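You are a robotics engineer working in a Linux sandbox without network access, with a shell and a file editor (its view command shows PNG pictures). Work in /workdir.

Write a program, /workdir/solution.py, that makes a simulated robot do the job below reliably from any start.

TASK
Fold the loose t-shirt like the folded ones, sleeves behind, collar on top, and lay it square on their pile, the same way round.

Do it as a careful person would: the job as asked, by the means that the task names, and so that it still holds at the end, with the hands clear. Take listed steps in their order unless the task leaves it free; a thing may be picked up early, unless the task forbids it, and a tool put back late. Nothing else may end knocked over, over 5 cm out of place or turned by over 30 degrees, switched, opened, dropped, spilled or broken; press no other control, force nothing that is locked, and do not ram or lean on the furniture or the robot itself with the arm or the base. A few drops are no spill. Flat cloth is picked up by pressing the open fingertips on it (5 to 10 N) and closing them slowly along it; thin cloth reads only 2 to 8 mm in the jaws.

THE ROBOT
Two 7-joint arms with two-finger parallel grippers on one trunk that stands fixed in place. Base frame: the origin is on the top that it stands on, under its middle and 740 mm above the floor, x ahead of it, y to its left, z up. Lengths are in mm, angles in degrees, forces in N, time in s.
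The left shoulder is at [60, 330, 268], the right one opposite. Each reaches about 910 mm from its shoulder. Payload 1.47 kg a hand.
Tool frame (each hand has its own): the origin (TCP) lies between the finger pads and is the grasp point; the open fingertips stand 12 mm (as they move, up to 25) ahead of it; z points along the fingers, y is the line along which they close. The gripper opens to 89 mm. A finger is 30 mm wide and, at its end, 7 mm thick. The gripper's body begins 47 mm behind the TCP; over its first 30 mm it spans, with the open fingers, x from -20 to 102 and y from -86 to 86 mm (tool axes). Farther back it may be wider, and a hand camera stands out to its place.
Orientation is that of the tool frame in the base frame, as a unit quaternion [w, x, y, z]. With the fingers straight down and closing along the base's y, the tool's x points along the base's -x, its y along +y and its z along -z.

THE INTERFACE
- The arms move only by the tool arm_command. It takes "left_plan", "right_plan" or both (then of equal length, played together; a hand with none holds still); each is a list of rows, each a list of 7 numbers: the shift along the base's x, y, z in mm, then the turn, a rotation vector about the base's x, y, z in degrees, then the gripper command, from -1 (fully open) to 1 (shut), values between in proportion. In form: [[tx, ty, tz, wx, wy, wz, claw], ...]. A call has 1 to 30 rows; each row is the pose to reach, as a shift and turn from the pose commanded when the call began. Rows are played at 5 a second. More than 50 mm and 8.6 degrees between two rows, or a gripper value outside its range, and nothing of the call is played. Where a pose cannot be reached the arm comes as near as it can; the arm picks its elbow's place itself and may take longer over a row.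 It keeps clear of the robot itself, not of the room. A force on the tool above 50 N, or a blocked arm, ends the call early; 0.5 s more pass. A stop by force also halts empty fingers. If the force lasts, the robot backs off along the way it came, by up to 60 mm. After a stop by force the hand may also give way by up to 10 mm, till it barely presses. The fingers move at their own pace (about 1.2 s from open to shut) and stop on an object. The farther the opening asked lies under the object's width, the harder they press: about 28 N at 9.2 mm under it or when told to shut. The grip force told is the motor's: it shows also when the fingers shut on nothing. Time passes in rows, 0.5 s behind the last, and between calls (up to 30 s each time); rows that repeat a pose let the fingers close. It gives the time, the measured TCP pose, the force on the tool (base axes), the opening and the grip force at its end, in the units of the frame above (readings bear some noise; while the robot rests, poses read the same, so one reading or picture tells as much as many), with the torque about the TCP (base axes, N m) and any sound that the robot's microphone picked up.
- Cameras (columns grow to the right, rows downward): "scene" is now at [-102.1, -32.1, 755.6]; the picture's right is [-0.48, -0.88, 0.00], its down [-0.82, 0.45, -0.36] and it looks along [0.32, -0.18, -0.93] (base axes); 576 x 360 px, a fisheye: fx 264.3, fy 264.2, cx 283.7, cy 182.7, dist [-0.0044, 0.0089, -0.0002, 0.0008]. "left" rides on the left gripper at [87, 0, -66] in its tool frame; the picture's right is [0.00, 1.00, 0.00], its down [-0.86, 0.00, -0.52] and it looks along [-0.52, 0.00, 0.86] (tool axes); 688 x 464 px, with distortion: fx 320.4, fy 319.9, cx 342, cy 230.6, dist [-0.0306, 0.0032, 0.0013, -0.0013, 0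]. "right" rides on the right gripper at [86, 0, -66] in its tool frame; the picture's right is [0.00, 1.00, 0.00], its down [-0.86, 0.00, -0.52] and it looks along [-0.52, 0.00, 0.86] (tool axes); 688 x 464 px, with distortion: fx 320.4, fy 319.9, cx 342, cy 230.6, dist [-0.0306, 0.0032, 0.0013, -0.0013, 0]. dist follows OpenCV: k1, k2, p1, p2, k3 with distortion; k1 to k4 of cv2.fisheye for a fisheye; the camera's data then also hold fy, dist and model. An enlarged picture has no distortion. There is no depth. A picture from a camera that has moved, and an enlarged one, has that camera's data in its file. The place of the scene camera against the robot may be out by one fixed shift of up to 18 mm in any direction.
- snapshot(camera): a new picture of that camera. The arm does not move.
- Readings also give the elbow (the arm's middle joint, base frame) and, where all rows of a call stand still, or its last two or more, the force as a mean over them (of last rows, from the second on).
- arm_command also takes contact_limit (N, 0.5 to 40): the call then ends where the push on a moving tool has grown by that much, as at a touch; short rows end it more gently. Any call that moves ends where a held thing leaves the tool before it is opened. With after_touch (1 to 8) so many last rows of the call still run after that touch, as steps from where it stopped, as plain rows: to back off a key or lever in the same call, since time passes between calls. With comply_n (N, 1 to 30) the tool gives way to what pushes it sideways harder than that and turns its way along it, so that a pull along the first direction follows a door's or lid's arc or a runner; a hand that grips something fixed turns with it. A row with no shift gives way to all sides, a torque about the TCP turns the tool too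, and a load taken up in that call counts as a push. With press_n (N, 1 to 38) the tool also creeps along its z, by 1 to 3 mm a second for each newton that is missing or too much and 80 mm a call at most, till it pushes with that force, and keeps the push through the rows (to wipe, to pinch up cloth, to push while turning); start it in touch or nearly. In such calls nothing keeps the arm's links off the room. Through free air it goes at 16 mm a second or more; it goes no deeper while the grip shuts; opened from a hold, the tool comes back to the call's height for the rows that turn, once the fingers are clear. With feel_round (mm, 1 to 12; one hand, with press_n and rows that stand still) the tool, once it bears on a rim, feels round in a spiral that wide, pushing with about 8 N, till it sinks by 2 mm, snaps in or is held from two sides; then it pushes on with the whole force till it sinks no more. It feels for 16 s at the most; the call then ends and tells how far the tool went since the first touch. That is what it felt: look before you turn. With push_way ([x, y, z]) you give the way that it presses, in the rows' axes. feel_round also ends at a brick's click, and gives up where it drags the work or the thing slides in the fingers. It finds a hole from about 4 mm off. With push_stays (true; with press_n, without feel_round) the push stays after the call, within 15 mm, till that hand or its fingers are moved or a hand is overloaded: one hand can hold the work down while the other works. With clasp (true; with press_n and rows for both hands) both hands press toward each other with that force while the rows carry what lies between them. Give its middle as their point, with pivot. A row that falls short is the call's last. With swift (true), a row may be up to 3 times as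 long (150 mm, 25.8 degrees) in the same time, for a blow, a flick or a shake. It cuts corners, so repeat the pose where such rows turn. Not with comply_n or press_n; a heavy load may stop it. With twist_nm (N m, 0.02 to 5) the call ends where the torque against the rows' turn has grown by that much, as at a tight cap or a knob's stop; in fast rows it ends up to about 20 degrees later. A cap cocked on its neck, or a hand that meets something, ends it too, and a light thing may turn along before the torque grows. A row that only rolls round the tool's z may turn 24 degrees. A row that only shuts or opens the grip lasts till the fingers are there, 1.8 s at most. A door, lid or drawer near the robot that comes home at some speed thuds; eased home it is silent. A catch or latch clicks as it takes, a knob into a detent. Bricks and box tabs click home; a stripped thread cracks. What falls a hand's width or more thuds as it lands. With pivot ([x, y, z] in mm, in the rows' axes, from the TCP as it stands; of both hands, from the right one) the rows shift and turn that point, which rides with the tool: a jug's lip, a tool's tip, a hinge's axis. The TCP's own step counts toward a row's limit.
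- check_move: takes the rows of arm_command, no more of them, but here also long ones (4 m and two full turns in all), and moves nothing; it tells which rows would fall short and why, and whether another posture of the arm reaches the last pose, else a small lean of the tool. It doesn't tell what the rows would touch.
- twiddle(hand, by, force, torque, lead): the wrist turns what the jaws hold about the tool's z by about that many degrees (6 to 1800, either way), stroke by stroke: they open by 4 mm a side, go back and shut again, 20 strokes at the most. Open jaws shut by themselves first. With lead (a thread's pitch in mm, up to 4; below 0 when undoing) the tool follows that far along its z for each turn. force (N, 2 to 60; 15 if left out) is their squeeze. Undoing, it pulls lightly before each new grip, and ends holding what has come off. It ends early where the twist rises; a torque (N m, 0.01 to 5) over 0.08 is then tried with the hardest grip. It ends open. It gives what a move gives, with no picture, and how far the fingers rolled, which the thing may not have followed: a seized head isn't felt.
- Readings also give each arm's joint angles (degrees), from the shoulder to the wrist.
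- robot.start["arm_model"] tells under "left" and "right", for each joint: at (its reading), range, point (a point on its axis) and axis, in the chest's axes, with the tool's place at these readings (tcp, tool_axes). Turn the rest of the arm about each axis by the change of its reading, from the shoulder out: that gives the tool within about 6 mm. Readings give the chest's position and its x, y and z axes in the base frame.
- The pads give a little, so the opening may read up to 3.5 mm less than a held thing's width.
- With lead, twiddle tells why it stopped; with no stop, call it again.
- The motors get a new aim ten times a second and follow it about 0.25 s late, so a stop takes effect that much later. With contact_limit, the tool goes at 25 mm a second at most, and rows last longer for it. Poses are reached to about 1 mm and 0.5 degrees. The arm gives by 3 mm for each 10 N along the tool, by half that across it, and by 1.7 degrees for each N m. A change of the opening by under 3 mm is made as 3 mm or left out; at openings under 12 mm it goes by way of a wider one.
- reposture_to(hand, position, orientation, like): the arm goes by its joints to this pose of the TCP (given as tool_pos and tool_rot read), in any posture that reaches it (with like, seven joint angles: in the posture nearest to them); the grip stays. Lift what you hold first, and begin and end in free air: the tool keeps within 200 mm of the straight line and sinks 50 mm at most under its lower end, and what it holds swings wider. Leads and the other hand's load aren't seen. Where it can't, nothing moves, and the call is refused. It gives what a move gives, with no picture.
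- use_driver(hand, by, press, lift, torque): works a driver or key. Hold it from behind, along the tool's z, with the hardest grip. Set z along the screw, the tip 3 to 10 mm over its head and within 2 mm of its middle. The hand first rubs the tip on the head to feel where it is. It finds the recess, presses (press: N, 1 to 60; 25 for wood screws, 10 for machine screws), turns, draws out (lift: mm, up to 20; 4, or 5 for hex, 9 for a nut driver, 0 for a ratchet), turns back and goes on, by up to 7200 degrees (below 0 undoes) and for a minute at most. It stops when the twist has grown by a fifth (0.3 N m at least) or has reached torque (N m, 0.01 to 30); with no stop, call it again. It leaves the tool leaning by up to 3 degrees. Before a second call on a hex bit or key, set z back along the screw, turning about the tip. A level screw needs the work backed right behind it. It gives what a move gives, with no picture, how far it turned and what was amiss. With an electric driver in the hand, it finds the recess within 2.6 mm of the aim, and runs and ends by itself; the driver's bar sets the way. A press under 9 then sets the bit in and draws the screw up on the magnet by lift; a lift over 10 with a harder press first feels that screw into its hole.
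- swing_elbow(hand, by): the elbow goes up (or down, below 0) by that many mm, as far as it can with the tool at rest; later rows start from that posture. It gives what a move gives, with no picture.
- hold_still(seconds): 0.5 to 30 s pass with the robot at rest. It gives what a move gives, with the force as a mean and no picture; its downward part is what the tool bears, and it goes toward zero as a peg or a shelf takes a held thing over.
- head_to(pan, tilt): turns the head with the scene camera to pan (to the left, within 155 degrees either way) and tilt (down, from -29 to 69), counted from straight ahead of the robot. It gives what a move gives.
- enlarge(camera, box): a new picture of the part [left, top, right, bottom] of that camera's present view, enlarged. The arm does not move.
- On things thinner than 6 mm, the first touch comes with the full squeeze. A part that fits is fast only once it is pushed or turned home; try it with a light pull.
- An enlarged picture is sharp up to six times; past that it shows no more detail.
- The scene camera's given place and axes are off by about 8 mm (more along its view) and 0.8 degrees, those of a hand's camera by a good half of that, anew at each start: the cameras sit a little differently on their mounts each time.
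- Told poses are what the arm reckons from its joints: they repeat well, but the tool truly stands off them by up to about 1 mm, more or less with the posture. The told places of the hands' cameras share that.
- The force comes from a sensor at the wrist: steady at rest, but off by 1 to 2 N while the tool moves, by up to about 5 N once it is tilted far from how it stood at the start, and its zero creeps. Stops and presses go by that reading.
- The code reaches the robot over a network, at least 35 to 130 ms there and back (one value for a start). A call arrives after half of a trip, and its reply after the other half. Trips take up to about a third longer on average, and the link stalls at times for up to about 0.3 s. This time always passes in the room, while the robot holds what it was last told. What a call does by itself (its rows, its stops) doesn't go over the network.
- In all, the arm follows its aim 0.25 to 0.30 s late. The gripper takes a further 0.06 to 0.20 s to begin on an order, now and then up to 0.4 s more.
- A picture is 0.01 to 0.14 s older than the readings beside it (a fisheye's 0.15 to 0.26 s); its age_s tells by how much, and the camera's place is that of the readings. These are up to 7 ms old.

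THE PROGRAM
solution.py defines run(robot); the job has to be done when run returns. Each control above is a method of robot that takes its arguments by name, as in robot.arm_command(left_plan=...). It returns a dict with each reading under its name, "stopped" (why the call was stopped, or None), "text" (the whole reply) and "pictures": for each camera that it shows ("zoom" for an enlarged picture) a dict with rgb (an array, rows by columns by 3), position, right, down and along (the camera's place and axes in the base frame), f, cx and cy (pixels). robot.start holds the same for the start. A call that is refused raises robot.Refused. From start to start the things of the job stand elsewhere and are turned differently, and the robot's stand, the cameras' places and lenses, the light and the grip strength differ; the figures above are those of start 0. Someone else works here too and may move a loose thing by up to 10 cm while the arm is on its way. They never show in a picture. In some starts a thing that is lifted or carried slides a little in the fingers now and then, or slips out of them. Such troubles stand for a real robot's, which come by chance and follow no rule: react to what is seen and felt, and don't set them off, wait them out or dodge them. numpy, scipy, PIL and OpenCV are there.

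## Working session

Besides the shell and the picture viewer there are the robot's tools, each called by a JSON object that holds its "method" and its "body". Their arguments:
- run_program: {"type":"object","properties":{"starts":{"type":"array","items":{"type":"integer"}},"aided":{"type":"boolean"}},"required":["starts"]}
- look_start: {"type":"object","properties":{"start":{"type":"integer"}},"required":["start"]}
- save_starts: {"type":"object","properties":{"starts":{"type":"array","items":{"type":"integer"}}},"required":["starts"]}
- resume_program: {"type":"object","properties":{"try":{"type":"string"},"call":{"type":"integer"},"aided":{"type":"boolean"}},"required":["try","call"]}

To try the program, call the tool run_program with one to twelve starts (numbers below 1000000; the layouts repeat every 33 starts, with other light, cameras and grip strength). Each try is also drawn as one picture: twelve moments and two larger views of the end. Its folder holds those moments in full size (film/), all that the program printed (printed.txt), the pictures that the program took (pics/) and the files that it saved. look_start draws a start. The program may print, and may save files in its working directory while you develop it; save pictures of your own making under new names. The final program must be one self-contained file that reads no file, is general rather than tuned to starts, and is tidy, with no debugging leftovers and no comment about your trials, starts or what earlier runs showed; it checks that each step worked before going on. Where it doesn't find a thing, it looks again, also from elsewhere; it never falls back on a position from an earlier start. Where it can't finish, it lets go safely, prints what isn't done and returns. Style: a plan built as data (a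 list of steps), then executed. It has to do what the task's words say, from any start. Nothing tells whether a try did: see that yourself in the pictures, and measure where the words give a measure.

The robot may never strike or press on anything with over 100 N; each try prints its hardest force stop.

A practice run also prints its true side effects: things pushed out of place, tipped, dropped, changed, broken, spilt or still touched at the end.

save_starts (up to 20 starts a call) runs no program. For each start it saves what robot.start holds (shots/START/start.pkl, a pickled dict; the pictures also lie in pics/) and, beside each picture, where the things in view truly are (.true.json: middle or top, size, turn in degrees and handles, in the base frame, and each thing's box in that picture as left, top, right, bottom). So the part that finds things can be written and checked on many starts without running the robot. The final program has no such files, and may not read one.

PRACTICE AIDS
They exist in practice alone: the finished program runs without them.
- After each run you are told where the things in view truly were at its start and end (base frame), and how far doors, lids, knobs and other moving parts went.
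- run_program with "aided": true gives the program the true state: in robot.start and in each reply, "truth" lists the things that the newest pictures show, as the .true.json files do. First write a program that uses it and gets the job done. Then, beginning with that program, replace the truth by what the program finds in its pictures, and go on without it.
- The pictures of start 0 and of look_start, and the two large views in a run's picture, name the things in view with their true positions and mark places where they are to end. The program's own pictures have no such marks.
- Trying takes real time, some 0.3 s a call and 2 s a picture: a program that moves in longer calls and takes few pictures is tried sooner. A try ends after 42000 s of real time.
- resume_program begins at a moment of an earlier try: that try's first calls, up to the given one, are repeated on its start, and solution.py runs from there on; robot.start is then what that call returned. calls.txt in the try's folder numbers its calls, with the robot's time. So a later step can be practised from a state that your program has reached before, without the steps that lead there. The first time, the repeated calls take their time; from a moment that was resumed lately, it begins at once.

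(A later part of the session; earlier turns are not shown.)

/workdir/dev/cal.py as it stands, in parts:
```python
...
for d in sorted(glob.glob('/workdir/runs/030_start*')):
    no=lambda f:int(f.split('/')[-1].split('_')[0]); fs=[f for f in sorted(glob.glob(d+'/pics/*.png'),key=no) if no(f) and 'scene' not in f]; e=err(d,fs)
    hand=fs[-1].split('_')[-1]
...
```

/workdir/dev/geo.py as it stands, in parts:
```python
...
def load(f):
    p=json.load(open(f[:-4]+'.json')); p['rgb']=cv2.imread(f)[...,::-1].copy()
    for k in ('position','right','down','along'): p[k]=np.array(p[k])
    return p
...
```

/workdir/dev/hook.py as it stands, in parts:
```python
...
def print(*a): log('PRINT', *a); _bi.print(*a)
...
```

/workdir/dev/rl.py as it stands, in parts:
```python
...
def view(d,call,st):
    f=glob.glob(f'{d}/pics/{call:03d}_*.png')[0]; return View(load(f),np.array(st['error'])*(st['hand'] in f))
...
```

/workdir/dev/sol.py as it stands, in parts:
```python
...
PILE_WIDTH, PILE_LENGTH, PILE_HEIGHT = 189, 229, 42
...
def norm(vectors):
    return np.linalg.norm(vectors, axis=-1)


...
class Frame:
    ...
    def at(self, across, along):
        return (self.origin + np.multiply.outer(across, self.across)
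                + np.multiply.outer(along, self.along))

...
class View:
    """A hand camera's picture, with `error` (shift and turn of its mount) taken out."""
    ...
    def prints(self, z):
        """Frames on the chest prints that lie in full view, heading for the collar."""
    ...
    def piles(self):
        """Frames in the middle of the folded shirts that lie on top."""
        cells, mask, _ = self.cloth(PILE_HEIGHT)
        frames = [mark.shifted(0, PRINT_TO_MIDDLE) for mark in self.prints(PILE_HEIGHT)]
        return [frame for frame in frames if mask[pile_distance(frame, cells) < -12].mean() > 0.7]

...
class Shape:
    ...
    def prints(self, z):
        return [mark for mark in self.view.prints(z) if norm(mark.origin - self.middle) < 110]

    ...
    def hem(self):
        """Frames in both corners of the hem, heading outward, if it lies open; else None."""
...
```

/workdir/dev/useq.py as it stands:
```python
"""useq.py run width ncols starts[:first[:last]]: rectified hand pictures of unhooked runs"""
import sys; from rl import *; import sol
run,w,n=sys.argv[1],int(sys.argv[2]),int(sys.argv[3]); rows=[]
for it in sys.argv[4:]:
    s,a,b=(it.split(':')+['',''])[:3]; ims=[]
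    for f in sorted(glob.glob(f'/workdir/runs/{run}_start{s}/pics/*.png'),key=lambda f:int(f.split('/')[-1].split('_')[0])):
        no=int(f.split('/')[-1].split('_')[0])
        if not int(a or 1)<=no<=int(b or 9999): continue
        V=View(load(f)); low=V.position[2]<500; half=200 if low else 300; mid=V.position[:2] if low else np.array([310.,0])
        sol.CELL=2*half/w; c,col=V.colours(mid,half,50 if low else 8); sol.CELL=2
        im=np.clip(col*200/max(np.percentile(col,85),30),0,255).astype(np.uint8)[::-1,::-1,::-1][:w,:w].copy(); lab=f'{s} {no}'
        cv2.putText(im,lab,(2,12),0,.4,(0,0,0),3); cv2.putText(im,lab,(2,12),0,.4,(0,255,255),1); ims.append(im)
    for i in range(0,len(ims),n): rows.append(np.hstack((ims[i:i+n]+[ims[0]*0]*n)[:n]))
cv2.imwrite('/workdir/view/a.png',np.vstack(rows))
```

```bash
cd /workdir/dev; cat > hc.py <<'EOF'
import sys; from rl import *
for d in sorted(glob.glob('/workdir/runs/031_start*')):
    for f in sorted(glob.glob(d+'/m*.pkl')):
        S,t=pk(f)
        h=S.hem()
        if not h or not t: continue
        oc=np.array(t['own_corners'])[:2,:2]
        h=sorted(h,key=lambda c:-c.origin[1]); 
        print(d[-3:],f[-7:-4],*[f"{c} d{np.round(oc[norm(oc-c.origin).argmin()]-c.origin)}" for c in h], S.view.position.round())
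EOF
python3 hc.py; grep -E "plan.*handle|HANG|  #(6[5-9]|7[0-9]|9[5-9]|10[0-9]) " ../runs/031_start335/log.txt | cut -c1-260 | head -40;  grep -B14 HANG ../runs/031_start368/log.txt | cut -c1-260
```

```text
335 m03 F(260.7,126.5,138.0) d[-6.  6.] F(268.7,-171.5,-132.0) d[-2.  9.] [329.  -1. 559.]
335 m04 F(126.8,140.7,132.0) d[-10.   3.] F(110.8,-145.3,-138.0) d[ 1. -8.] [329.  -1. 560.]
335 m05 F(176.4,132.5,135.0) d[-6.  9.] F(196.4,-157.5,-135.0) d[-6.  2.] [328.  -1. 559.]
335 m06 F(114.3,139.9,138.0) d[-11.   9.] F(114.3,-148.1,-132.0) d[-6.  4.] [328.  -2. 560.]
335 m07 F(200.7,123.6,138.0) d[ -3. -15.] F(202.7,-180.4,-132.0) d[-12.   3.] [329.  -2. 559.]
335 m08 F(108.5,136.3,141.0) d[-3.  5.] F(108.5,-147.7,-129.0) d[-5.  4.] [329.  -2. 560.]
335 m09 F(176.5,138.0,135.0) d[-11.   9.] F(176.5,-146.0,-135.0) d[-7.  5.] [329.  -2. 560.]
335 m10 F(118.0,140.1,132.0) d[-7. -0.] F(114.0,-147.9,-138.0) d[-4. -0.] [328.  -2. 559.]
337 m03 F(253.4,116.0,141.0) d[-0. -4.] F(291.4,-184.0,-129.0) d[-2.  4.] [301.  -0. 563.]
337 m04 F(91.6,158.2,132.0) d[-5. -2.] F(79.6,-145.8,-138.0) d[ 6. -3.] [302.   0. 563.]
338 m03 F(327.6,173.3,126.0) d[ 2. -6.] F(279.6,-124.7,-144.0) d[2. 3.] [326.   7. 562.]
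338 m04 F(121.8,151.2,132.0) d[ 9. -3.] F(109.8,-146.8,-138.0) d[ 1. -3.] [326.   7. 561.]
342 m03 F(244.9,147.4,132.0) d[-2. -3.] F(222.9,-148.6,-138.0) d[3. 4.] [267.  -1. 571.]
342 m04 F(52.6,135.2,138.0) d[ 0. -2.] F(66.6,-154.8,-132.0) d[2. 4.] [267.  -1. 571.]
366 m03 F(277.5,110.8,141.0) d[ 4. -4.] F(311.5,-173.2,-129.0) d[ 19. -12.] [304.   3. 575.]
366 m04 F(75.2,118.9,138.0) d[5. 3.] F(103.2,-171.1,-132.0) d[13.  0.] [303.   3. 575.]
366 m05 F(69.6,72.6,141.0) d[ 11. -32.] F(97.6,-163.4,-129.0) d[7. 0.] [304.   3. 575.]
366 m13 F(489.5,65.4,24.0) d[-4. -8.] F(387.5,-212.6,-66.0) d[ 0. -1.] [304.   3. 575.]
366 m14 F(85.0,152.3,135.0) d[ 31. -18.] F(83.0,-161.7,-135.0) d[33. 11.] [303.   2. 575.]
366 m15 F(361.5,206.1,54.0) d[  3. -44.] F(69.5,158.1,144.0) d[  6. -19.] [304.   2. 575.]
366 m16 F(102.0,157.3,132.0) d[ 5. -7.] F(80.0,-150.7,-138.0) d[20. -4.] [304.   3. 575.]
366 m17 F(181.6,140.8,138.0) d[2. 1.] F(197.6,-161.2,-132.0) d[-2.  1.] [304.   3. 575.]
366 m18 F(92.9,160.6,132.0) d[ 1. -7.] F(84.9,-147.4,-138.0) d[ 3. -7.] [303.   3. 575.]
368 m03 F(298.5,148.5,129.0) d[ 3. -5.] F(266.5,-149.5,-141.0) d[-0.  0.] [330.  -1. 573.]
368 m04 F(113.0,148.9,135.0) d[ 1. -2.] F(113.0,-141.1,-135.0) d[1. 2.] [331.  -1. 573.]
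371 m03 F(276.3,144.6,135.0) d[ 7. -6.] F(278.3,-151.4,-135.0) d[4. 0.] [324.   3. 573.]
371 m04 F(110.9,150.9,138.0) d[4. 2.] F(112.9,-147.1,-132.0) d[2. 5.] [325.   3. 573.]
374 m03 F(189.9,109.7,138.0) d[ 3. -1.] F(195.9,-192.3,-132.0) d[-2.  1.] [272.  -0. 576.]
374 m04 F(62.2,159.0,135.0) d[-2. -8.] F(54.2,-141.0,-135.0) d[1. 1.] [272.  -1. 577.]
374 m10 F(67.7,157.1,132.0) d[-10. -16.] F(53.7,-124.9,-138.0) d[1. 7.] [272.  -1. 577.]
374 m11 F(55.6,-174.5,-150.0) d[16. 27.] F(307.6,-238.5,-60.0) d[-13.   4.] [272.  -0. 577.]
374 m12 F(60.1,120.8,138.0) d[ 11. -35.] F(66.1,-161.2,-132.0) d[ 1. 28.] [272.  -1. 577.]
374 m13 F(432.1,177.1,57.0) d[-239. -103.] F(158.1,119.1,147.0) d[ 35. -45.] [272.  -1. 577.]
374 m16 F(280.1,205.0,123.0) d[-4. -5.] F(212.1,-85.0,-147.0) d[ 5. -4.] [272.  -1. 577.]
374 m17 F(61.7,153.2,132.0) d[-6. -8.] F(49.7,-154.8,-138.0) d[10.  2.] [272.  -1. 578.]
375 m03 F(183.2,97.8,147.0) d[1. 0.] F(237.2,-180.2,-123.0) d[27. 18.] [267.  -0. 567.]
375 m04 F(48.9,130.3,138.0) d[11.  4.] F(84.9,-167.7,-132.0) d[-5. 28.] [267.   0. 567.]
378 m03 F(196.5,108.6,138.0) d[ 3. -1.] F(218.5,-189.4,-132.0) d[2. 9.] [268.   3. 566.]
378 m04 F(50.9,141.0,138.0) d[10.  2.] F(60.9,-149.0,-132.0) d[4. 8.] [269.   3. 567.]
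383 m03 F(270.1,120.1,138.0) d[ 6. -3.] F(284.1,-171.9,-132.0) d[ 3. 10.] [300.  -4. 565.]
383 m04 F(90.4,152.3,132.0) d[ 3. -2.] F(74.4,-137.7,-138.0) d[9. 5.] [300.  -4. 566.]
392 m03 F(311.0,170.7,126.0) d[  0. -10.] F(263.0,-125.3,-144.0) d[2. 5.] [275.   3. 569.]
392 m04 F(50.9,142.7,138.0) d[ 7. -2.] F(58.9,-151.3,-132.0) d[4. 3.] [275.   3. 569.]
  #65 repo r2 t129.1 r[281,-158,155] F[-0.3,0.0,-0.1] g88.4 q[98,-60,-56,156,-47,74,-60] 
  #66 repo r2 t132.0 l[274,115,155] F[-0.1,0.0,-0.1] g32.3 q[112,-57,-60,152,-49,74,-46] 
  #67 arm_ r1 t133.7 l[274,114,155] F[-0.1,0.0,-0.3] g45.1 q[112,-57,-60,151,-49,74,-46] r[281,-158,155] F[-0.4,0.3,0.3] g44.9 q[99,-59,-56,156,-48,74,-60] 
  #68 arm_ r1 t134.8 l[274,115,77] F[0.1,-0.2,0.2] g45.1 q[116,-51,-76,156,-60,60,-43] r[281,-159,77] F[-0.5,-0.1,-0.1] g44.9 q[102,-52,-72,161,-60,60,-57] 
  #69 arm_ r14 t137.5 l[274,114,26] F[-0.2,0.2,1.8] g45.1 q[125,-47,-90,156,-70,51,-38] r[281,-158,26] F[-0.6,0.7,1.9] g44.9 q[110,-46,-87,161,-70,50,-52] 
  #70 arm_ r10 t138.4 l[274,114,26] F[-0.7,1.1,8.4] g45.5 q[125,-47,-91,156,-70,51,-38] r[282,-157,25] F[-0.3,1.5,6.5] g45.1 q[111,-46,-87,161,-71,49,-52] 
  #71 arm_ r73 t144.1 l[275,112,27] F[-0.2,-3.0,9.3] g4.0 q[125,-47,-90,156,-70,51,-38] r[283,-156,27] F[1.3,2.8,9.4] g4.0 q[111,-46,-87,161,-70,49,-52] 
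  #72 arm_ r33 t146.9 l[373,124,450] F[-0.3,-0.4,-0.3] g4.0 q[122,-40,-51,93,-32,111,-68] r[373,-124,451] F[0.1,0.4,-0.2] g3.5 q[117,-36,-51,94,-28,109,-75] 
  #73 arm_ r15 t148.4 l[373,140,450] F[-0.1,-3.6,-0.4] g4.0 q[119,-41,-49,95,-33,112,-69] r[373,-140,450] F[-0.5,3.8,-0.3] g4.0 q[114,-38,-49,95,-29,109,-75] 
 HANG 76 ([389.0, 8.0, 241.0], [[369.0, -137.0, 425.0], [376.0, 153.0, 419.0], [370.0, 177.0, 110.0], [371.0, -175.0, 121.0]], [388.0, 14.0, 52.0])
  #77 arm_ r72 t156.3 l[156,140,169] F[0.0,-0.1,0.5] g32.3 q[109,-69,-57,158,-30,82,-46] r[156,-141,169] F[1.4,-1.1,0.4] g31.9 q[106,-64,-54,158,-26,79,-53] 
  #78 repo r1 t158.6 l[340,420,325] F[0.0,-0.3,-0.3] g32.3 q[47,-54,-39,131,-31,96,18] 
  #79 repo r2 t162.0 r[267,0,469] F[-1.6,0.9,-0.4] g31.9 q[91,-20,-16,99,-24,95,73] 
  #95 arm_ r1 t197.9 r[267,0,470] F[-1.7,0.6,-0.2] g88.4 q[45,-21,17,100,-11,90,61] 
  #97 repo r2 t201.7 r[209,-145,155] F[-0.4,0.0,0.4] g88.4 q[102,-65,-47,163,-43,77,-46] 
  #98 repo r2 t204.4 l[189,119,156] F[-0.1,-0.2,0.0] g31.9 q[112,-63,-49,161,-44,76,-38] 
  #99 arm_ r1 t205.8 l[189,119,156] F[0.2,-0.3,0.1] g44.9 q[111,-63,-49,161,-44,76,-38] r[209,-145,155] F[-0.4,0.2,0.4] g45.1 q[102,-65,-47,163,-43,77,-46] 
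  #100 arm_ r1 t206.9 l[190,120,77] F[0.0,0.0,-0.3] g44.9 q[113,-54,-65,167,-58,60,-36] r[209,-145,77] F[-0.7,0.1,0.1] g45.1 q[103,-55,-62,169,-56,61,-44] 
  #101 arm_ r9 t209.7 l[189,120,26] F[-0.2,0.5,2.8] g44.9 q[120,-44,-80,168,-69,47,-31] r[209,-145,26] F[-0.6,0.2,1.5] g45.1 q[110,-43,-78,170,-68,47,-39] 
  #102 arm_ r10 t210.6 l[190,119,25] F[-0.1,1.6,7.3] g45.1 q[121,-43,-80,168,-69,46,-31] r[210,-144,25] F[0.3,0.1,6.2] g45.5 q[110,-43,-78,170,-69,46,-38] 
  #103 arm_ r104 t216.2 l[191,118,27] F[1.5,-3.4,7.7] g4.8 q[120,-43,-80,168,-69,46,-31] r[211,-142,27] F[2.0,2.1,10.7] g3.5 q[110,-43,-78,170,-68,46,-39] 
  #104 arm_ r36 t219.3 l[373,120,450] F[0.6,-0.1,-0.8] g4.4 q[124,-40,-52,93,-33,111,-73] r[373,-121,450] F[-0.1,0.7,0.0] g3.3 q[118,-36,-51,94,-29,109,-68] 
  #105 arm_ r22 t221.3 l[372,139,450] F[-0.1,-3.8,-0.3] g4.8 q[120,-42,-49,95,-33,112,-73] r[372,-137,451] F[0.0,4.2,-0.5] g3.5 q[116,-38,-49,95,-30,109,-69] STOP stopped in row 5 (right hand): the force on the tool changed by as much as was asked; the command
 HANG 108 ([389.0, 23.0, 241.0], [[366.0, -131.0, 433.0], [374.0, 154.0, 417.0], [384.0, 197.0, 115.0], [373.0, -153.0, 130.0]], [389.0, 34.0, 50.0])
  #109 arm_ r71 t229.0 l[157,139,168] F[0.5,-0.2,0.3] g31.7 q[110,-69,-58,158,-30,82,-51] r[156,-138,168] F[1.4,-0.4,0.5] g32.3 q[107,-64,-55,158,-27,79,-47] 
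 HANG 140 ([386.0, 24.0, 255.0], [[364.0, -133.0, 424.0], [365.0, 131.0, 422.0], [367.0, 193.0, 141.0], [380.0, -142.0, 135.0]], [398.0, 44.0, 67.0])
 HANG 172 ([390.0, 13.0, 243.0], [[367.0, -129.0, 426.0], [370.0, 147.0, 414.0], [391.0, 183.0, 114.0], [391.0, -158.0, 133.0]], [395.0, 18.0, 50.0])
 HANG 232 ([396.0, 42.0, 270.0], [[362.0, -106.0, 445.0], [372.0, 114.0, 427.0], [366.0, 177.0, 134.0], [380.0, -70.0, 190.0]], [405.0, 44.0, 78.0])
 HANG 275 ([368.0, 5.0, 290.0], [[350.0, -184.0, 117.0], [346.0, 95.0, 52.0], [318.0, 120.0, 324.0], [370.0, -109.0, 438.0]], [397.0, 115.0, 430.0])
 HANG 319 ([403.0, -22.0, 276.0], [[355.0, 104.0, 431.0], [359.0, -104.0, 422.0], [396.0, -189.0, 133.0], [390.0, 110.0, 203.0]], [418.0, -5.0, 79.0])
 HANG 364 ([379.0, -1.0, 289.0], [[350.0, -155.0, 147.0], [412.0, 33.0, 32.0], [422.0, 139.0, 227.0], [356.0, -130.0, 431.0]], [365.0, 126.0, 436.0])
  #60 repo r2 t115.5 l[340,421,325] F[-0.2,0.1,0.0] g32.4 q[-4,-37,-10,133,-6,84,-12] 
  #61 repo r1 t117.4 r[268,0,470] F[-0.7,0.5,-0.3] g31.9 q[-14,-42,47,100,21,93,33] 
  #62 arm_ r1 t119.0 r[269,0,469] F[-0.3,0.5,-0.2] g88.8 q[-14,-42,47,100,21,93,33] 
 SHAPE m3 #63 mid[394.5  -7.5] area78068 upFalse wholeTrue ([[266, -149, 5], [301, 144, 2], [443, 197, 5], [464, -200, 15]], [511.0, 6.0, 2.0], 0.53, 42.0)
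 plan _run_code spread cost 1.5 l:pc0.0,swnan,k[310, 135, 130, 219, 0, 0] r:pc0.0,swnan,k[280, -138, 130, -231, 0, 0]
  #64 repo r2 t122.7 r[281,-138,156] F[0.0,0.3,-0.3] g88.8 q[-72,62,121,153,-51,78,-45] 
  #65 repo r2 t125.7 l[310,134,155] F[-0.2,0.0,-0.2] g32.4 q[108,-56,-63,149,-50,74,-62] 
  #66 arm_ r1 t127.3 l[310,134,156] F[-0.1,0.0,0.0] g45.1 q[108,-56,-62,149,-50,74,-62] r[281,-138,156] F[-0.1,0.3,-0.5] g45.1 q[-72,62,120,153,-51,78,-45] 
  #67 arm_ r1 t128.4 l[310,135,77] F[-0.4,0.0,0.0] g45.1 q[113,-52,-78,154,-61,61,-58] r[280,-139,76] F[-0.3,0.2,-0.6] g45.1 q[-69,58,104,158,-64,66,-42] 
  #68 arm_ r9 t131.0 l[310,135,26] F[-0.3,0.2,1.8] g45.1 q[120,-48,-92,154,-70,52,-54] r[280,-138,26] F[-0.8,0.2,2.2] g45.1 q[-62,54,91,158,-74,57,-37] 
  #69 arm_ r9 t131.8 l[311,134,25] F[-0.1,-0.4,5.7] g45.6 q[121,-48,-93,154,-71,52,-54] r[281,-137,25] F[0.0,0.2,4.6] g45.6 q[-62,54,91,158,-75,57,-37] 
  #70 arm_ r80 t137.5 l[312,132,27] F[1.1,-2.6,8.5] g4.1 q[121,-48,-92,154,-71,52,-54] r[283,-136,27] F[2.0,2.8,8.7] g3.1 q[-62,54,91,158,-75,57,-37] 
  #71 arm_ r36 t140.4 l[375,125,450] F[-0.1,0.0,-0.4] g4.1 q[118,-37,-51,93,-30,109,-72] r[374,-125,451] F[-0.4,0.4,-0.7] g3.1 q[-56,41,129,93,-34,112,-68] 
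  #72 arm_ r14 t141.9 l[375,141,450] F[-0.3,-1.7,-0.4] g4.1 q[116,-39,-50,95,-31,110,-73] r[375,-141,450] F[0.0,2.2,-0.5] g3.1 q[-59,43,130,94,-34,113,-69] 
 HANG 75 ([390.0, 12.0, 233.0], [[374.0, -140.0, 429.0], [377.0, 143.0, 426.0], [369.0, 183.0, 115.0], [401.0, -176.0, 108.0]], [396.0, 30.0, 43.0])
```

```bash
cd /workdir; python3 - <<'EOF'
import cv2,numpy as np,glob
rows=[]
for s,n in ((335,76),(335,108),(335,140),(368,75)):
    ims=[]
    for k in (n-2,n-1,n):
        f=glob.glob(f'runs/031_start{s}/pics/{k:03d}_*.png')[0]; im=cv2.resize(cv2.imread(f),(480,320)); im=np.clip(im*1.5,0,255).astype(np.uint8); cv2.putText(im,f'{s} {f.split("/")[-1]}',(3,15),0,.5,(0,255,255),1); ims.append(im)
    rows.append(np.hstack(ims))
cv2.imwrite('view/a.png',np.vstack(rows))
EOF
```

```text
Traceback (most recent call last):
  File "<stdin>", line 6, in <module>
IndexError: list index out of range
```

View /workdir/view/a.png

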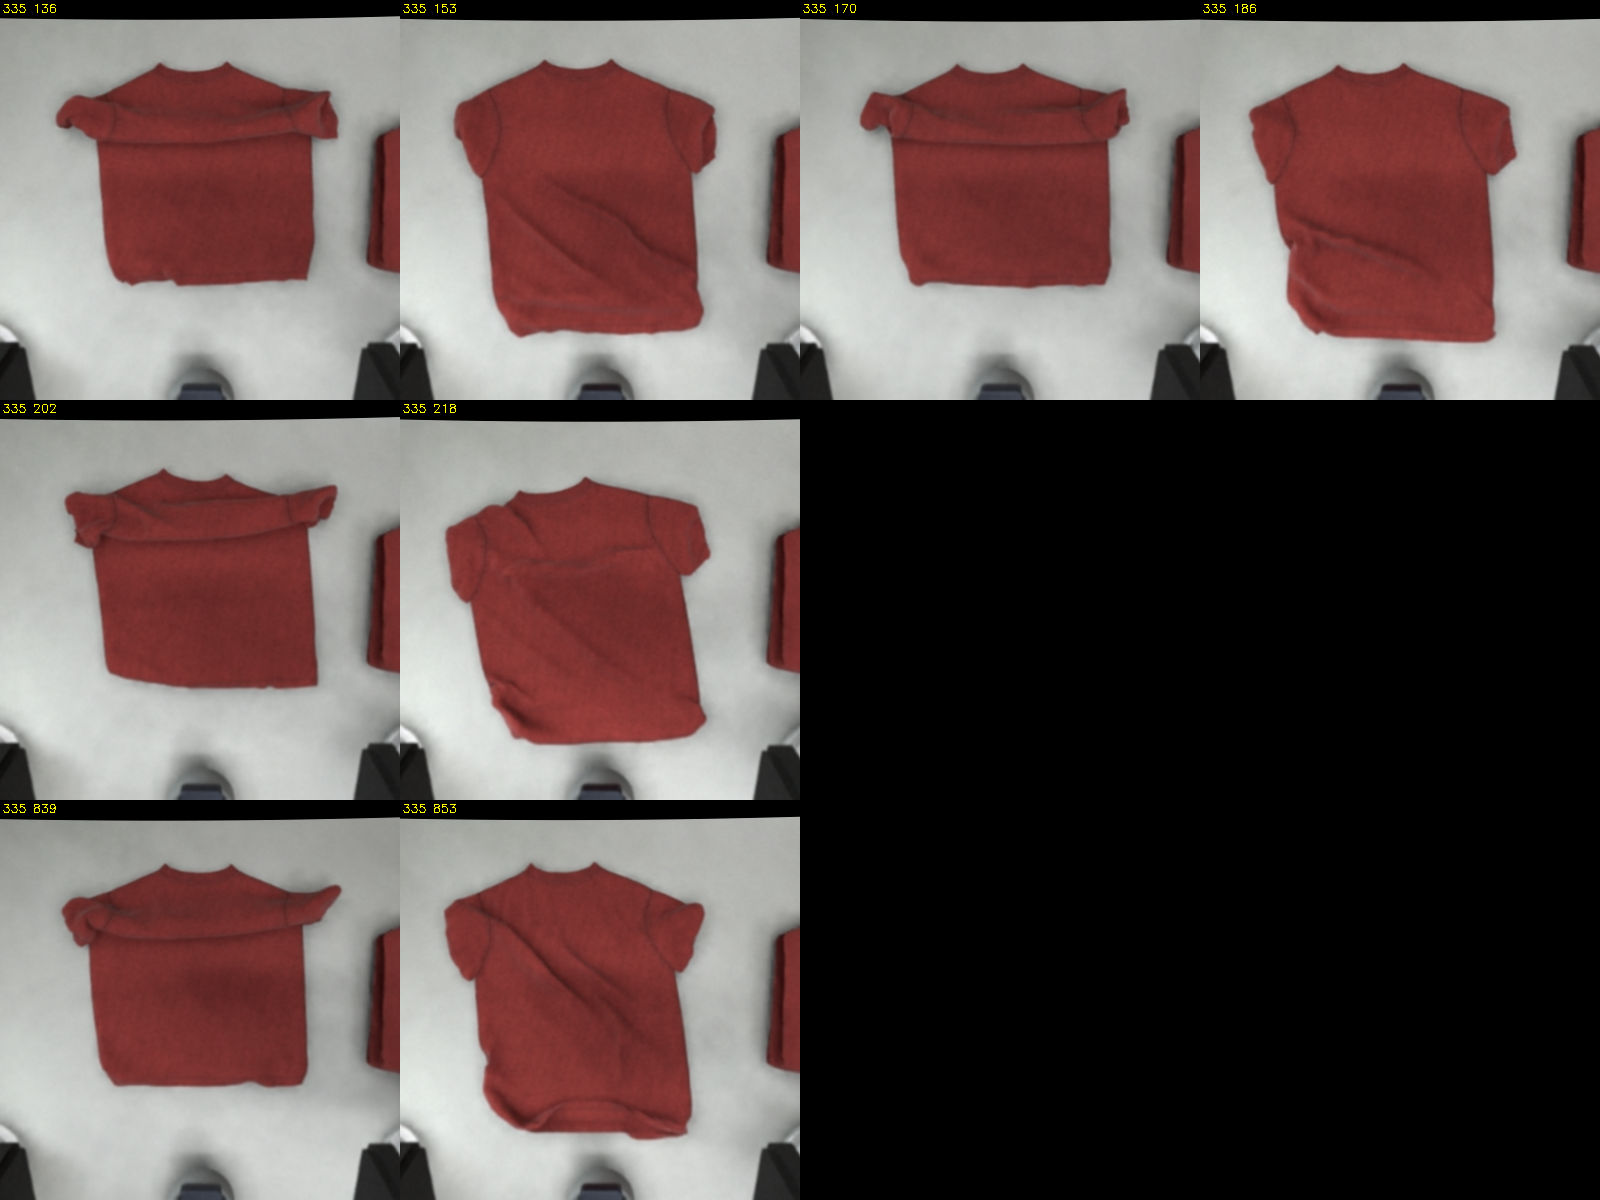

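```bash
cd /workdir/dev; for s in 335 368 337 338 371 342 374; do echo == $s; sed -n '/STEP measure the table/,/STEP make room/p' ../runs/031_start$s/log.txt | grep -E "plan|PILE|STATE" | cut -c1-130; done; cat geo.py | head -20; cat ../runs/031_start335/pics/0{08,10}_right.json 2>/dev/null | head -5; ls ../runs/031_start335/pics | head -60 | tr '\n' ' '
```

```text
== 335
 plan survey look cost 0.5 r:pc0.0,swnan,k[417, -80, 446, 0, 19, 0]
 plan calibrate look cost 0.4 r:pc0.0,swnan,k[172, -134, 406, 25, 17, 8]
 plan calibrate look cost 0.4 r:pc0.0,swnan,k[266, -333, 186, 25, 17, 8]
 plan calibrate look cost 0.5 r:pc0.0,swnan,k[264, -316, 216, 135, -13, 13]
 plan calibrate look cost 0.3 r:pc0.0,swnan,k[355, -223, 406, 135, -13, 13]
 plan calibrate look cost 1.0 r:pc0.0,swnan,k[330, -170, 406, -85, 2, -19]
 plan calibrate look cost 0.8 r:pc0.0,swnan,k[201, -182, 216, -85, 2, -19]
 plan look_at_pile look cost 0.7 r:pc0.0,swnan,k[224, -266, 326, 21, 18, 7]
 PILE F(281.5,-280.8,-2.9) err [1.5 6.4] 0.1
 STATE {'hand': 'right', 'error': [0.68, -1.52, -0.12, 0.09, 0.04, 0.03], 'table_end': np.int64(618), 'walled': np.True_, 'pile': 
== 368
 plan survey look cost 0.5 r:pc0.0,swnan,k[417, -80, 446, 0, 19, 0]
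 plan calibrate look cost 0.4 r:pc0.0,swnan,k[198, -154, 406, 17, 18, 5]
 plan calibrate look cost 0.4 r:pc0.0,swnan,k[260, -365, 186, 17, 18, 5]
 plan calibrate look cost 0.5 r:pc0.0,swnan,k[261, -347, 216, 127, -11, 15]
 plan calibrate look cost 0.3 r:pc0.0,swnan,k[365, -270, 406, 127, -11, 15]
 plan calibrate look cost 1.0 r:pc0.0,swnan,k[349, -214, 406, -93, -1, -19]
 plan calibrate look cost 0.3 r:pc0.0,swnan,k[219, -206, 216, -93, -1, -19]
 plan look_at_pile look cost 1.9 r:pc1.0,swnan,k[266, -327, 326, 74, 5, 18]
 PILE F(275.6,-279.7,-2.8) err [2.3 0.5] 0.2
 STATE {'hand': 'right', 'error': [0.04, 0.93, -13.4, -0.18, -0.08, -0.08], 'table_end': np.int64(628), 'walled': np.True_, 'pile'
== 337
 plan survey look cost 0.4 r:pc0.0,swnan,k[417, -80, 446, 0, 19, 0]
 plan calibrate look cost 0.3 r:pc0.0,swnan,k[206, -519, 406, -85, 2, -19]
 plan calibrate look cost 0.4 r:pc0.0,swnan,k[-14, -536, 186, -85, 2, -19]
 plan calibrate look cost 0.5 r:pc0.0,swnan,k[3, -540, 216, 25, 17, 8]
 plan calibrate look cost 0.3 r:pc0.0,swnan,k[57, -658, 406, 25, 17, 8]
 plan calibrate look cost 1.0 r:pc0.0,swnan,k[115, -654, 406, -195, -18, 5]
 plan calibrate look cost 0.3 r:pc0.0,swnan,k[150, -528, 216, -195, -18, 5]
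 plan look_at_pile look cost 2.5 r:pc1.0,swnan,k[60, -528, 326, -17, 18, -5]
 PILE F(106.4,-540.5,-1.1) err [1.6 0.4] -0.1
 STATE {'hand': 'right', 'error': [-1.36, 2.21, -2.9, -0.25, -0.23, -0.19], 'table_end': np.int64(594), 'walled': np.True_, 'pile'
== 338
 plan survey look cost 0.5 r:pc0.0,swnan,k[417, -80, 446, 0, 19, 0]
 plan calibrate look cost 0.5 r:pc0.0,swnan,k[75, -88, 406, 54, 11, 15]
 plan calibrate look cost 0.4 r:pc0.0,swnan,k[253, -218, 186, 54, 11, 15]
 plan calibrate look cost 0.5 r:pc0.0,swnan,k[243, -204, 216, 164, -18, 5]
 plan calibrate look cost 0.3 r:pc0.0,swnan,k[279, -79, 406, 164, -18, 5]
 plan calibrate look cost 1.1 r:pc0.0,swnan,k[232, -44, 406, -56, 11, -16]
 plan calibrate look cost 0.3 r:pc0.0,swnan,k[124, -117, 216, -56, 11, -16]
 plan look_at_pile look cost 0.6 r:pc0.0,swnan,k[186, -192, 326, 48, 13, 14]
 PILE F(220.3,-163.4,2.4) err [ 1.6 -0.6] 0.4
 STATE {'hand': 'right', 'error': [-8.59, -0.12, -2.15, -0.13, -0.27, -0.01], 'table_end': np.int64(616), 'walled': np.True_, 'pil
== 371
 plan survey look cost 0.9 r:pc0.0,swnan,k[417, -80, 446, 0, 19, 0]
 plan calibrate look cost 0.4 r:pc0.0,swnan,k[81, -80, 406, 54, 11, 15]
 plan calibrate look cost 0.3 r:pc0.0,swnan,k[259, -209, 186, 54, 11, 15]
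 plan calibrate look cost 0.5 r:pc0.0,swnan,k[249, -195, 216, 164, -18, 5]
 plan calibrate look cost 0.3 r:pc0.0,swnan,k[285, -70, 406, 164, -18, 5]
 plan calibrate look cost 1.1 r:pc0.0,swnan,k[238, -36, 406, -56, 11, -16]
 plan calibrate look cost 0.3 r:pc0.0,swnan,k[130, -108, 216, -56, 11, -16]
 plan look_at_pile look cost 0.6 r:pc0.0,swnan,k[192, -184, 326, 48, 13, 14]
 PILE F(220.8,-164.2,2.6) err [ 0.8 -0.2] 0.6
 STATE {'hand': 'right', 'error': [-3.78, 5.27, -12.14, -0.02, -0.0, 0.09], 'table_end': np.int64(618), 'walled': np.True_, 'pile'
== 342
 plan survey look cost 0.5 l:pc0.0,swnan,k[417, 80, 446, 0, 19, 0]
 plan calibrate look cost 0.4 l:pc0.0,swnan,k[97, 580, 406, 51, 12, 15]
 plan calibrate look NONE
 plan calibrate look cost 0.6 l:pc0.0,swnan,k[257, 454, 216, 161, -18, 6]
 plan calibrate look cost 0.3 l:pc0.0,swnan,k[301, 577, 406, 161, -18, 6]
 plan calibrate look cost 1.0 l:pc0.0,swnan,k[255, 614, 406, -59, 10, -16]
 plan calibrate look cost 0.3 l:pc0.0,swnan,k[143, 548, 216, -59, 10, -16]
 plan look_at_pile look cost 2.0 l:pc1.0,swnan,k[197, 466, 326, 119, -9, 17]
 PILE F(166.0,509.6,171.3) err [1.6 0.8] 0.3
 STATE {'hand': 'left', 'error': [0.58, 4.14, -10.17, -0.24, 0.32, -0.21], 'table_end': np.int64(456), 'walled': np.False_, 'pile'
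== 374
 plan survey look cost 0.2 l:pc0.0,swnan,k[417, 80, 446, 0, 19, 0]
 plan calibrate look cost 0.8 l:pc0.0,swnan,k[317, 405, 406, -13, 19, -4]
 plan calibrate look cost 2.0 l:pc0.0,swnan,k[269, 191, 186, -13, 19, -4]
 plan calibrate look cost 1.5 l:pc1.0,swnan,k[248, 210, 216, 64, 8, 17]
 plan calibrate look cost 0.3 l:pc0.0,swnan,k[406, 222, 406, 97, -2, 19]
 plan calibrate look cost 1.1 l:pc0.0,swnan,k[419, 279, 406, -123, -10, -16]
 plan calibrate look cost 0.3 l:pc0.0,swnan,k[310, 349, 216, -123, -10, -16]
 plan look_at_pile look cost 3.1 l:pc1.0,swnan,k[230, 231, 326, 43, 14, 13]
 PILE F(272.2,265.7,-166.2) err [ 2.5 -0.6] 0.8
 STATE {'hand': 'left', 'error': [0.86, 0.38, -16.86, 0.06, 0.34, 0.08], 'table_end': np.int64(454), 'walled': np.False_, 'pile': 
import cv2,numpy as np
def project(p,P):
    P=np.asarray(P,float); d=P-np.asarray(p['position'])
    x=d@np.asarray(p['right']); y=d@np.asarray(p['down']); z=d@np.asarray(p['along'])
    k=p.get('dist'); m=p.get('model')
    if m=='fisheye':
        r=np.hypot(x,y)+1e-9; t=np.arctan2(r,z); td=t*(1+k[0]*t**2+k[1]*t**4+k[2]*t**6+k[3]*t**8)
        a,b=td*x/r,td*y/r
    else:
        z=np.where(z>1,z,np.nan); a,b=x/z,y/z
        if k is not None:
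            r2=a*a+b*b; s=1+k[0]*r2+k[1]*r2**2+k[4]*r2**3
            a,b=a*s+2*k[2]*a*b+k[3]*(r2+2*a*a),b*s+k[2]*(r2+2*b*b)+2*k[3]*a*b
    return np.stack([p['f']*a+p['cx'],p.get('fy',p['f'])*b+p['cy']],-1)
def top(p,x0,x1,y0,y1,res=2.,z=0.):
    xs=np.arange(x1,x0,-res); ys=np.arange(y1,y0,-res)
    X,Y=np.meshgrid(xs,ys,indexing='ij')
    uv=np.nan_to_num(project(p,np.stack([X,Y,X*0+z],-1)),nan=-9).astype(np.float32)
    return cv2.remap(p['rgb'],uv[...,0],uv[...,1],cv2.INTER_CUBIC)
import json
{"position": [469.2, -82.4, 559.1], "right": [-0.0005, -1.0, 0.0001], "down": [-0.9779, 0.0005, 0.2093], "along": [-0.2093, 0.0, -0.9779], "f": 320.4, "cx": 342.0, "cy": 230.6, "fy": 319.9, "dist": [-0.0306, 0.0032, 0.0013, -0.0013, 0], "model": "radial", "age_s": 0.034}{"position": [219.1, -112.6, 519.7], "right": [0.4232, -0.9061, 0.0001], "down": [-0.8865, -0.4141, 0.2062], "along": [-0.1868, -0.0874, -0.9785], "f": 320.4, "cx": 342.0, "cy": 230.6, "fy": 319.9, "dist": [-0.0306, 0.0032, 0.0013, -0.0013, 0], "model": "radial", "age_s": 0.017}000_left.json 000_left.png 000_right.json 000_right.png 000_scene.json 000_scene.png 004_left.json 004_left.png 008_right.json 008_right.png 010_right.json 010_right.png 013_right.json 013_right.png 015_right.json 015_right.png 018_right.json 018_right.png 021_right.json 021_right.png 023_right.json 023_right.png 026_right.json 026_right.png 028_right.json 028_right.png 042_right.json 042_right.png 044_right.json 044_right.png 064_right.json 064_right.png 084_right.json 084_right.png 096_left.json 096_left.png 097_right.json 097_right.png 098_scene.json 098_scene.png 104_right.json 104_right.png 122_right.json 122_right.png 134_left.json 134_left.png 135_right.json 135_right.png 136_scene.json 136_scene.png 142_right.json 142_right.png 159_right.json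 159_right.png 171_left.json 171_left.png 172_right.json 172_right.png 173_scene.json 173_scene.png 
```

```bash
cd /workdir/dev; cat > cal2.py <<'EOF'
import sys; from rl import *
for d in sorted(sum((glob.glob(f'/workdir/runs/{r}_start*') for r in ('026','027','028','029','030','031')),[])):
    no=lambda f:int(f.split('/')[-1].split('_')[0]); fs=[f for f in sorted(glob.glob(d+'/pics/*.png'),key=no) if no(f) and 'scene' not in f][:12]
    V=[View(load(f)) for f in fs]; z=[v.position[2] for v in V]
    k=[i for i,h in enumerate(z) if 425<h<455][0]; P=V[k].piles()[0]; mark=P.at(0,-34)
    first=[v.piles()[0] for v in V[:k] if v.piles()][0].at(0,-34)
    S=[(v.picture,([*s.origin,42]-v.position)@v.axes,norm(s.origin-mark),norm(s.origin-first)) for v in V[:k] if v.position[2]<540 for s in v.prints(42) if norm(s.origin-mark)<60]
    def misfit(u):
        parts=[u[:3]/4,u[3:6]/.35,(u[6:]-mark)/10]
        for p,r,*_ in S:
            v=View(p,u[:6]); r=v.axes@r; parts.append((v.position+r*(PILE_HEIGHT-v.position[2])/r[2])[:2]-u[6:])
        return np.concatenate(parts)
    fit=least_squares(misfit,np.r_[np.zeros(6),mark],loss='soft_l1')
    print(d[14:].replace('start',''),len(S),sum(s[3]<30 for s in S),'gate %.0f first %.0f res %.1f'%(max(s[2] for s in S),norm(first-mark),abs(fit.fun[8:]).max()),end=' | ')
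EOF
python3 cal2.py
```

```text
026_199 6 6 gate 8 first 5 res 0.5 | 026_202 6 6 gate 12 first 6 res 0.5 | 026_203 6 6 gate 14 first 13 res 0.9 | 026_207 6 6 gate 13 first 15 res 0.4 | 026_213 5 5 gate 5 first 3 res 0.7 | 026_222 6 6 gate 2 first 2 res 0.4 | 026_224 6 6 gate 12 first 6 res 0.4 | 026_225 6 6 gate 9 first 3 res 0.6 | 026_226 6 6 gate 15 first 2 res 0.5 | 026_228 6 6 gate 12 first 6 res 0.4 | 026_229 6 6 gate 4 first 2 res 0.6 | 026_230 6 6 gate 7 first 3 res 0.5 | 027_231 6 6 gate 11 first 8 res 0.5 | 027_233 6 6 gate 7 first 1 res 0.7 | 027_236 6 6 gate 16 first 19 res 0.7 | 027_238 6 6 gate 8 first 10 res 0.6 | 027_239 6 6 gate 6 first 5 res 0.4 | 027_243 5 5 gate 10 first 9 res 0.4 | 027_245 6 6 gate 8 first 4 res 0.4 | 027_252 6 6 gate 6 first 16 res 0.3 | 027_254 6 6 gate 7 first 7 res 0.5 | 027_256 6 6 gate 6 first 3 res 0.7 | 027_259 6 6 gate 2 first 1 res 0.6 | 027_261 6 6 gate 14 first 10 res 0.3 | 028_265 6 6 gate 13 first 2 res 0.4 | 028_268 6 6 gate 12 first 11 res 0.4 | 028_269 6 6 gate 6 first 26 res 0.8 | 028_274 6 6 gate 7 first 20 res 0.6 | 028_277 5 5 gate 7 first 17 res 0.6 | 028_279 5 5 gate 6 first 8 res 0.5 | 028_282 6 6 gate 9 first 2 res 0.7 | 028_285 6 6 gate 7 first 7 res 0.7 | 028_286 6 6 gate 8 first 6 res 0.8 | 028_291 6 6 gate 4 first 1 res 0.6 | 028_293 6 6 gate 5 first 3 res 0.4 | 028_294 6 6 gate 10 first 6 res 0.6 | 029_300 6 6 gate 3 first 2 res 0.4 | 029_303 6 6 gate 5 first 3 res 0.4 | 029_304 6 6 gate 18 first 7 res 0.7 | 029_306 5 5 gate 5 first 4 res 0.5 | 029_308 6 6 gate 10 first 5 res 0.7 | 029_313 6 6 gate 17 first 8 res 0.3 | 029_314 6 6 gate 8 first 2 res 0.3 | 029_316 5 5 gate 16 first 11 res 0.5 | 029_317 5 5 gate 5 first 5 res 0.6 | 029_320 6 6 gate 5 first 2 res 0.6 | 029_321 6 6 gate 13 first 5 res 0.6 |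 029_327 6 6 gate 12 first 9 res 0.6 | 030_330 6 6 gate 15 first 8 res 0.4 | 030_332 6 6 gate 5 first 1 res 0.4 | 030_335 6 1 gate 7 first 34 res 0.9 | 030_337 6 6 gate 9 first 4 res 0.6 | 030_338 6 6 gate 18 first 19 res 0.4 | 030_340 6 6 gate 8 first 7 res 0.6 | 030_342 5 5 gate 11 first 10 res 1.0 | 030_346 6 6 gate 11 first 9 res 0.8 | 030_351 6 6 gate 6 first 18 res 0.4 | 030_352 6 6 gate 10 first 9 res 0.7 | 030_353 6 6 gate 13 first 18 res 0.3 | 030_360 6 6 gate 13 first 4 res 0.4 | 031_335 6 1 gate 7 first 34 res 0.6 | 031_337 6 6 gate 9 first 3 res 0.7 | 031_338 6 6 gate 19 first 19 res 0.2 | 031_342 5 5 gate 11 first 10 res 0.6 | 031_366 6 6 gate 13 first 4 res 0.5 | 031_368 6 6 gate 4 first 6 res 0.6 | 031_371 6 6 gate 9 first 20 res 0.4 | 031_374 6 6 gate 15 first 3 res 0.3 | 031_375 5 5 gate 7 first 6 res 0.8 | 031_378 5 5 gate 9 first 11 res 0.7 | 031_383 5 5 gate 15 first 11 res 0.3 | 031_392 6 6 gate 14 first 3 res 0.5 | 
```

```bash
cd /workdir/dev; python3 useq.py 031 260 7 366:55:400; cat seq.py | head -5
```

```text
"""seq.py run width ncols starts[:first[:last]]: maps with true hem corners (blue), sleeve tips (yellow), neck (white)"""
import sys; from rl import *; import sol
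run,w,n=sys.argv[1],int(sys.argv[2]),int(sys.argv[3]); rows=[]
for it in sys.argv[4:]:
    s,a,b=(it.split(':')+['',''])[:3]; r=run
```

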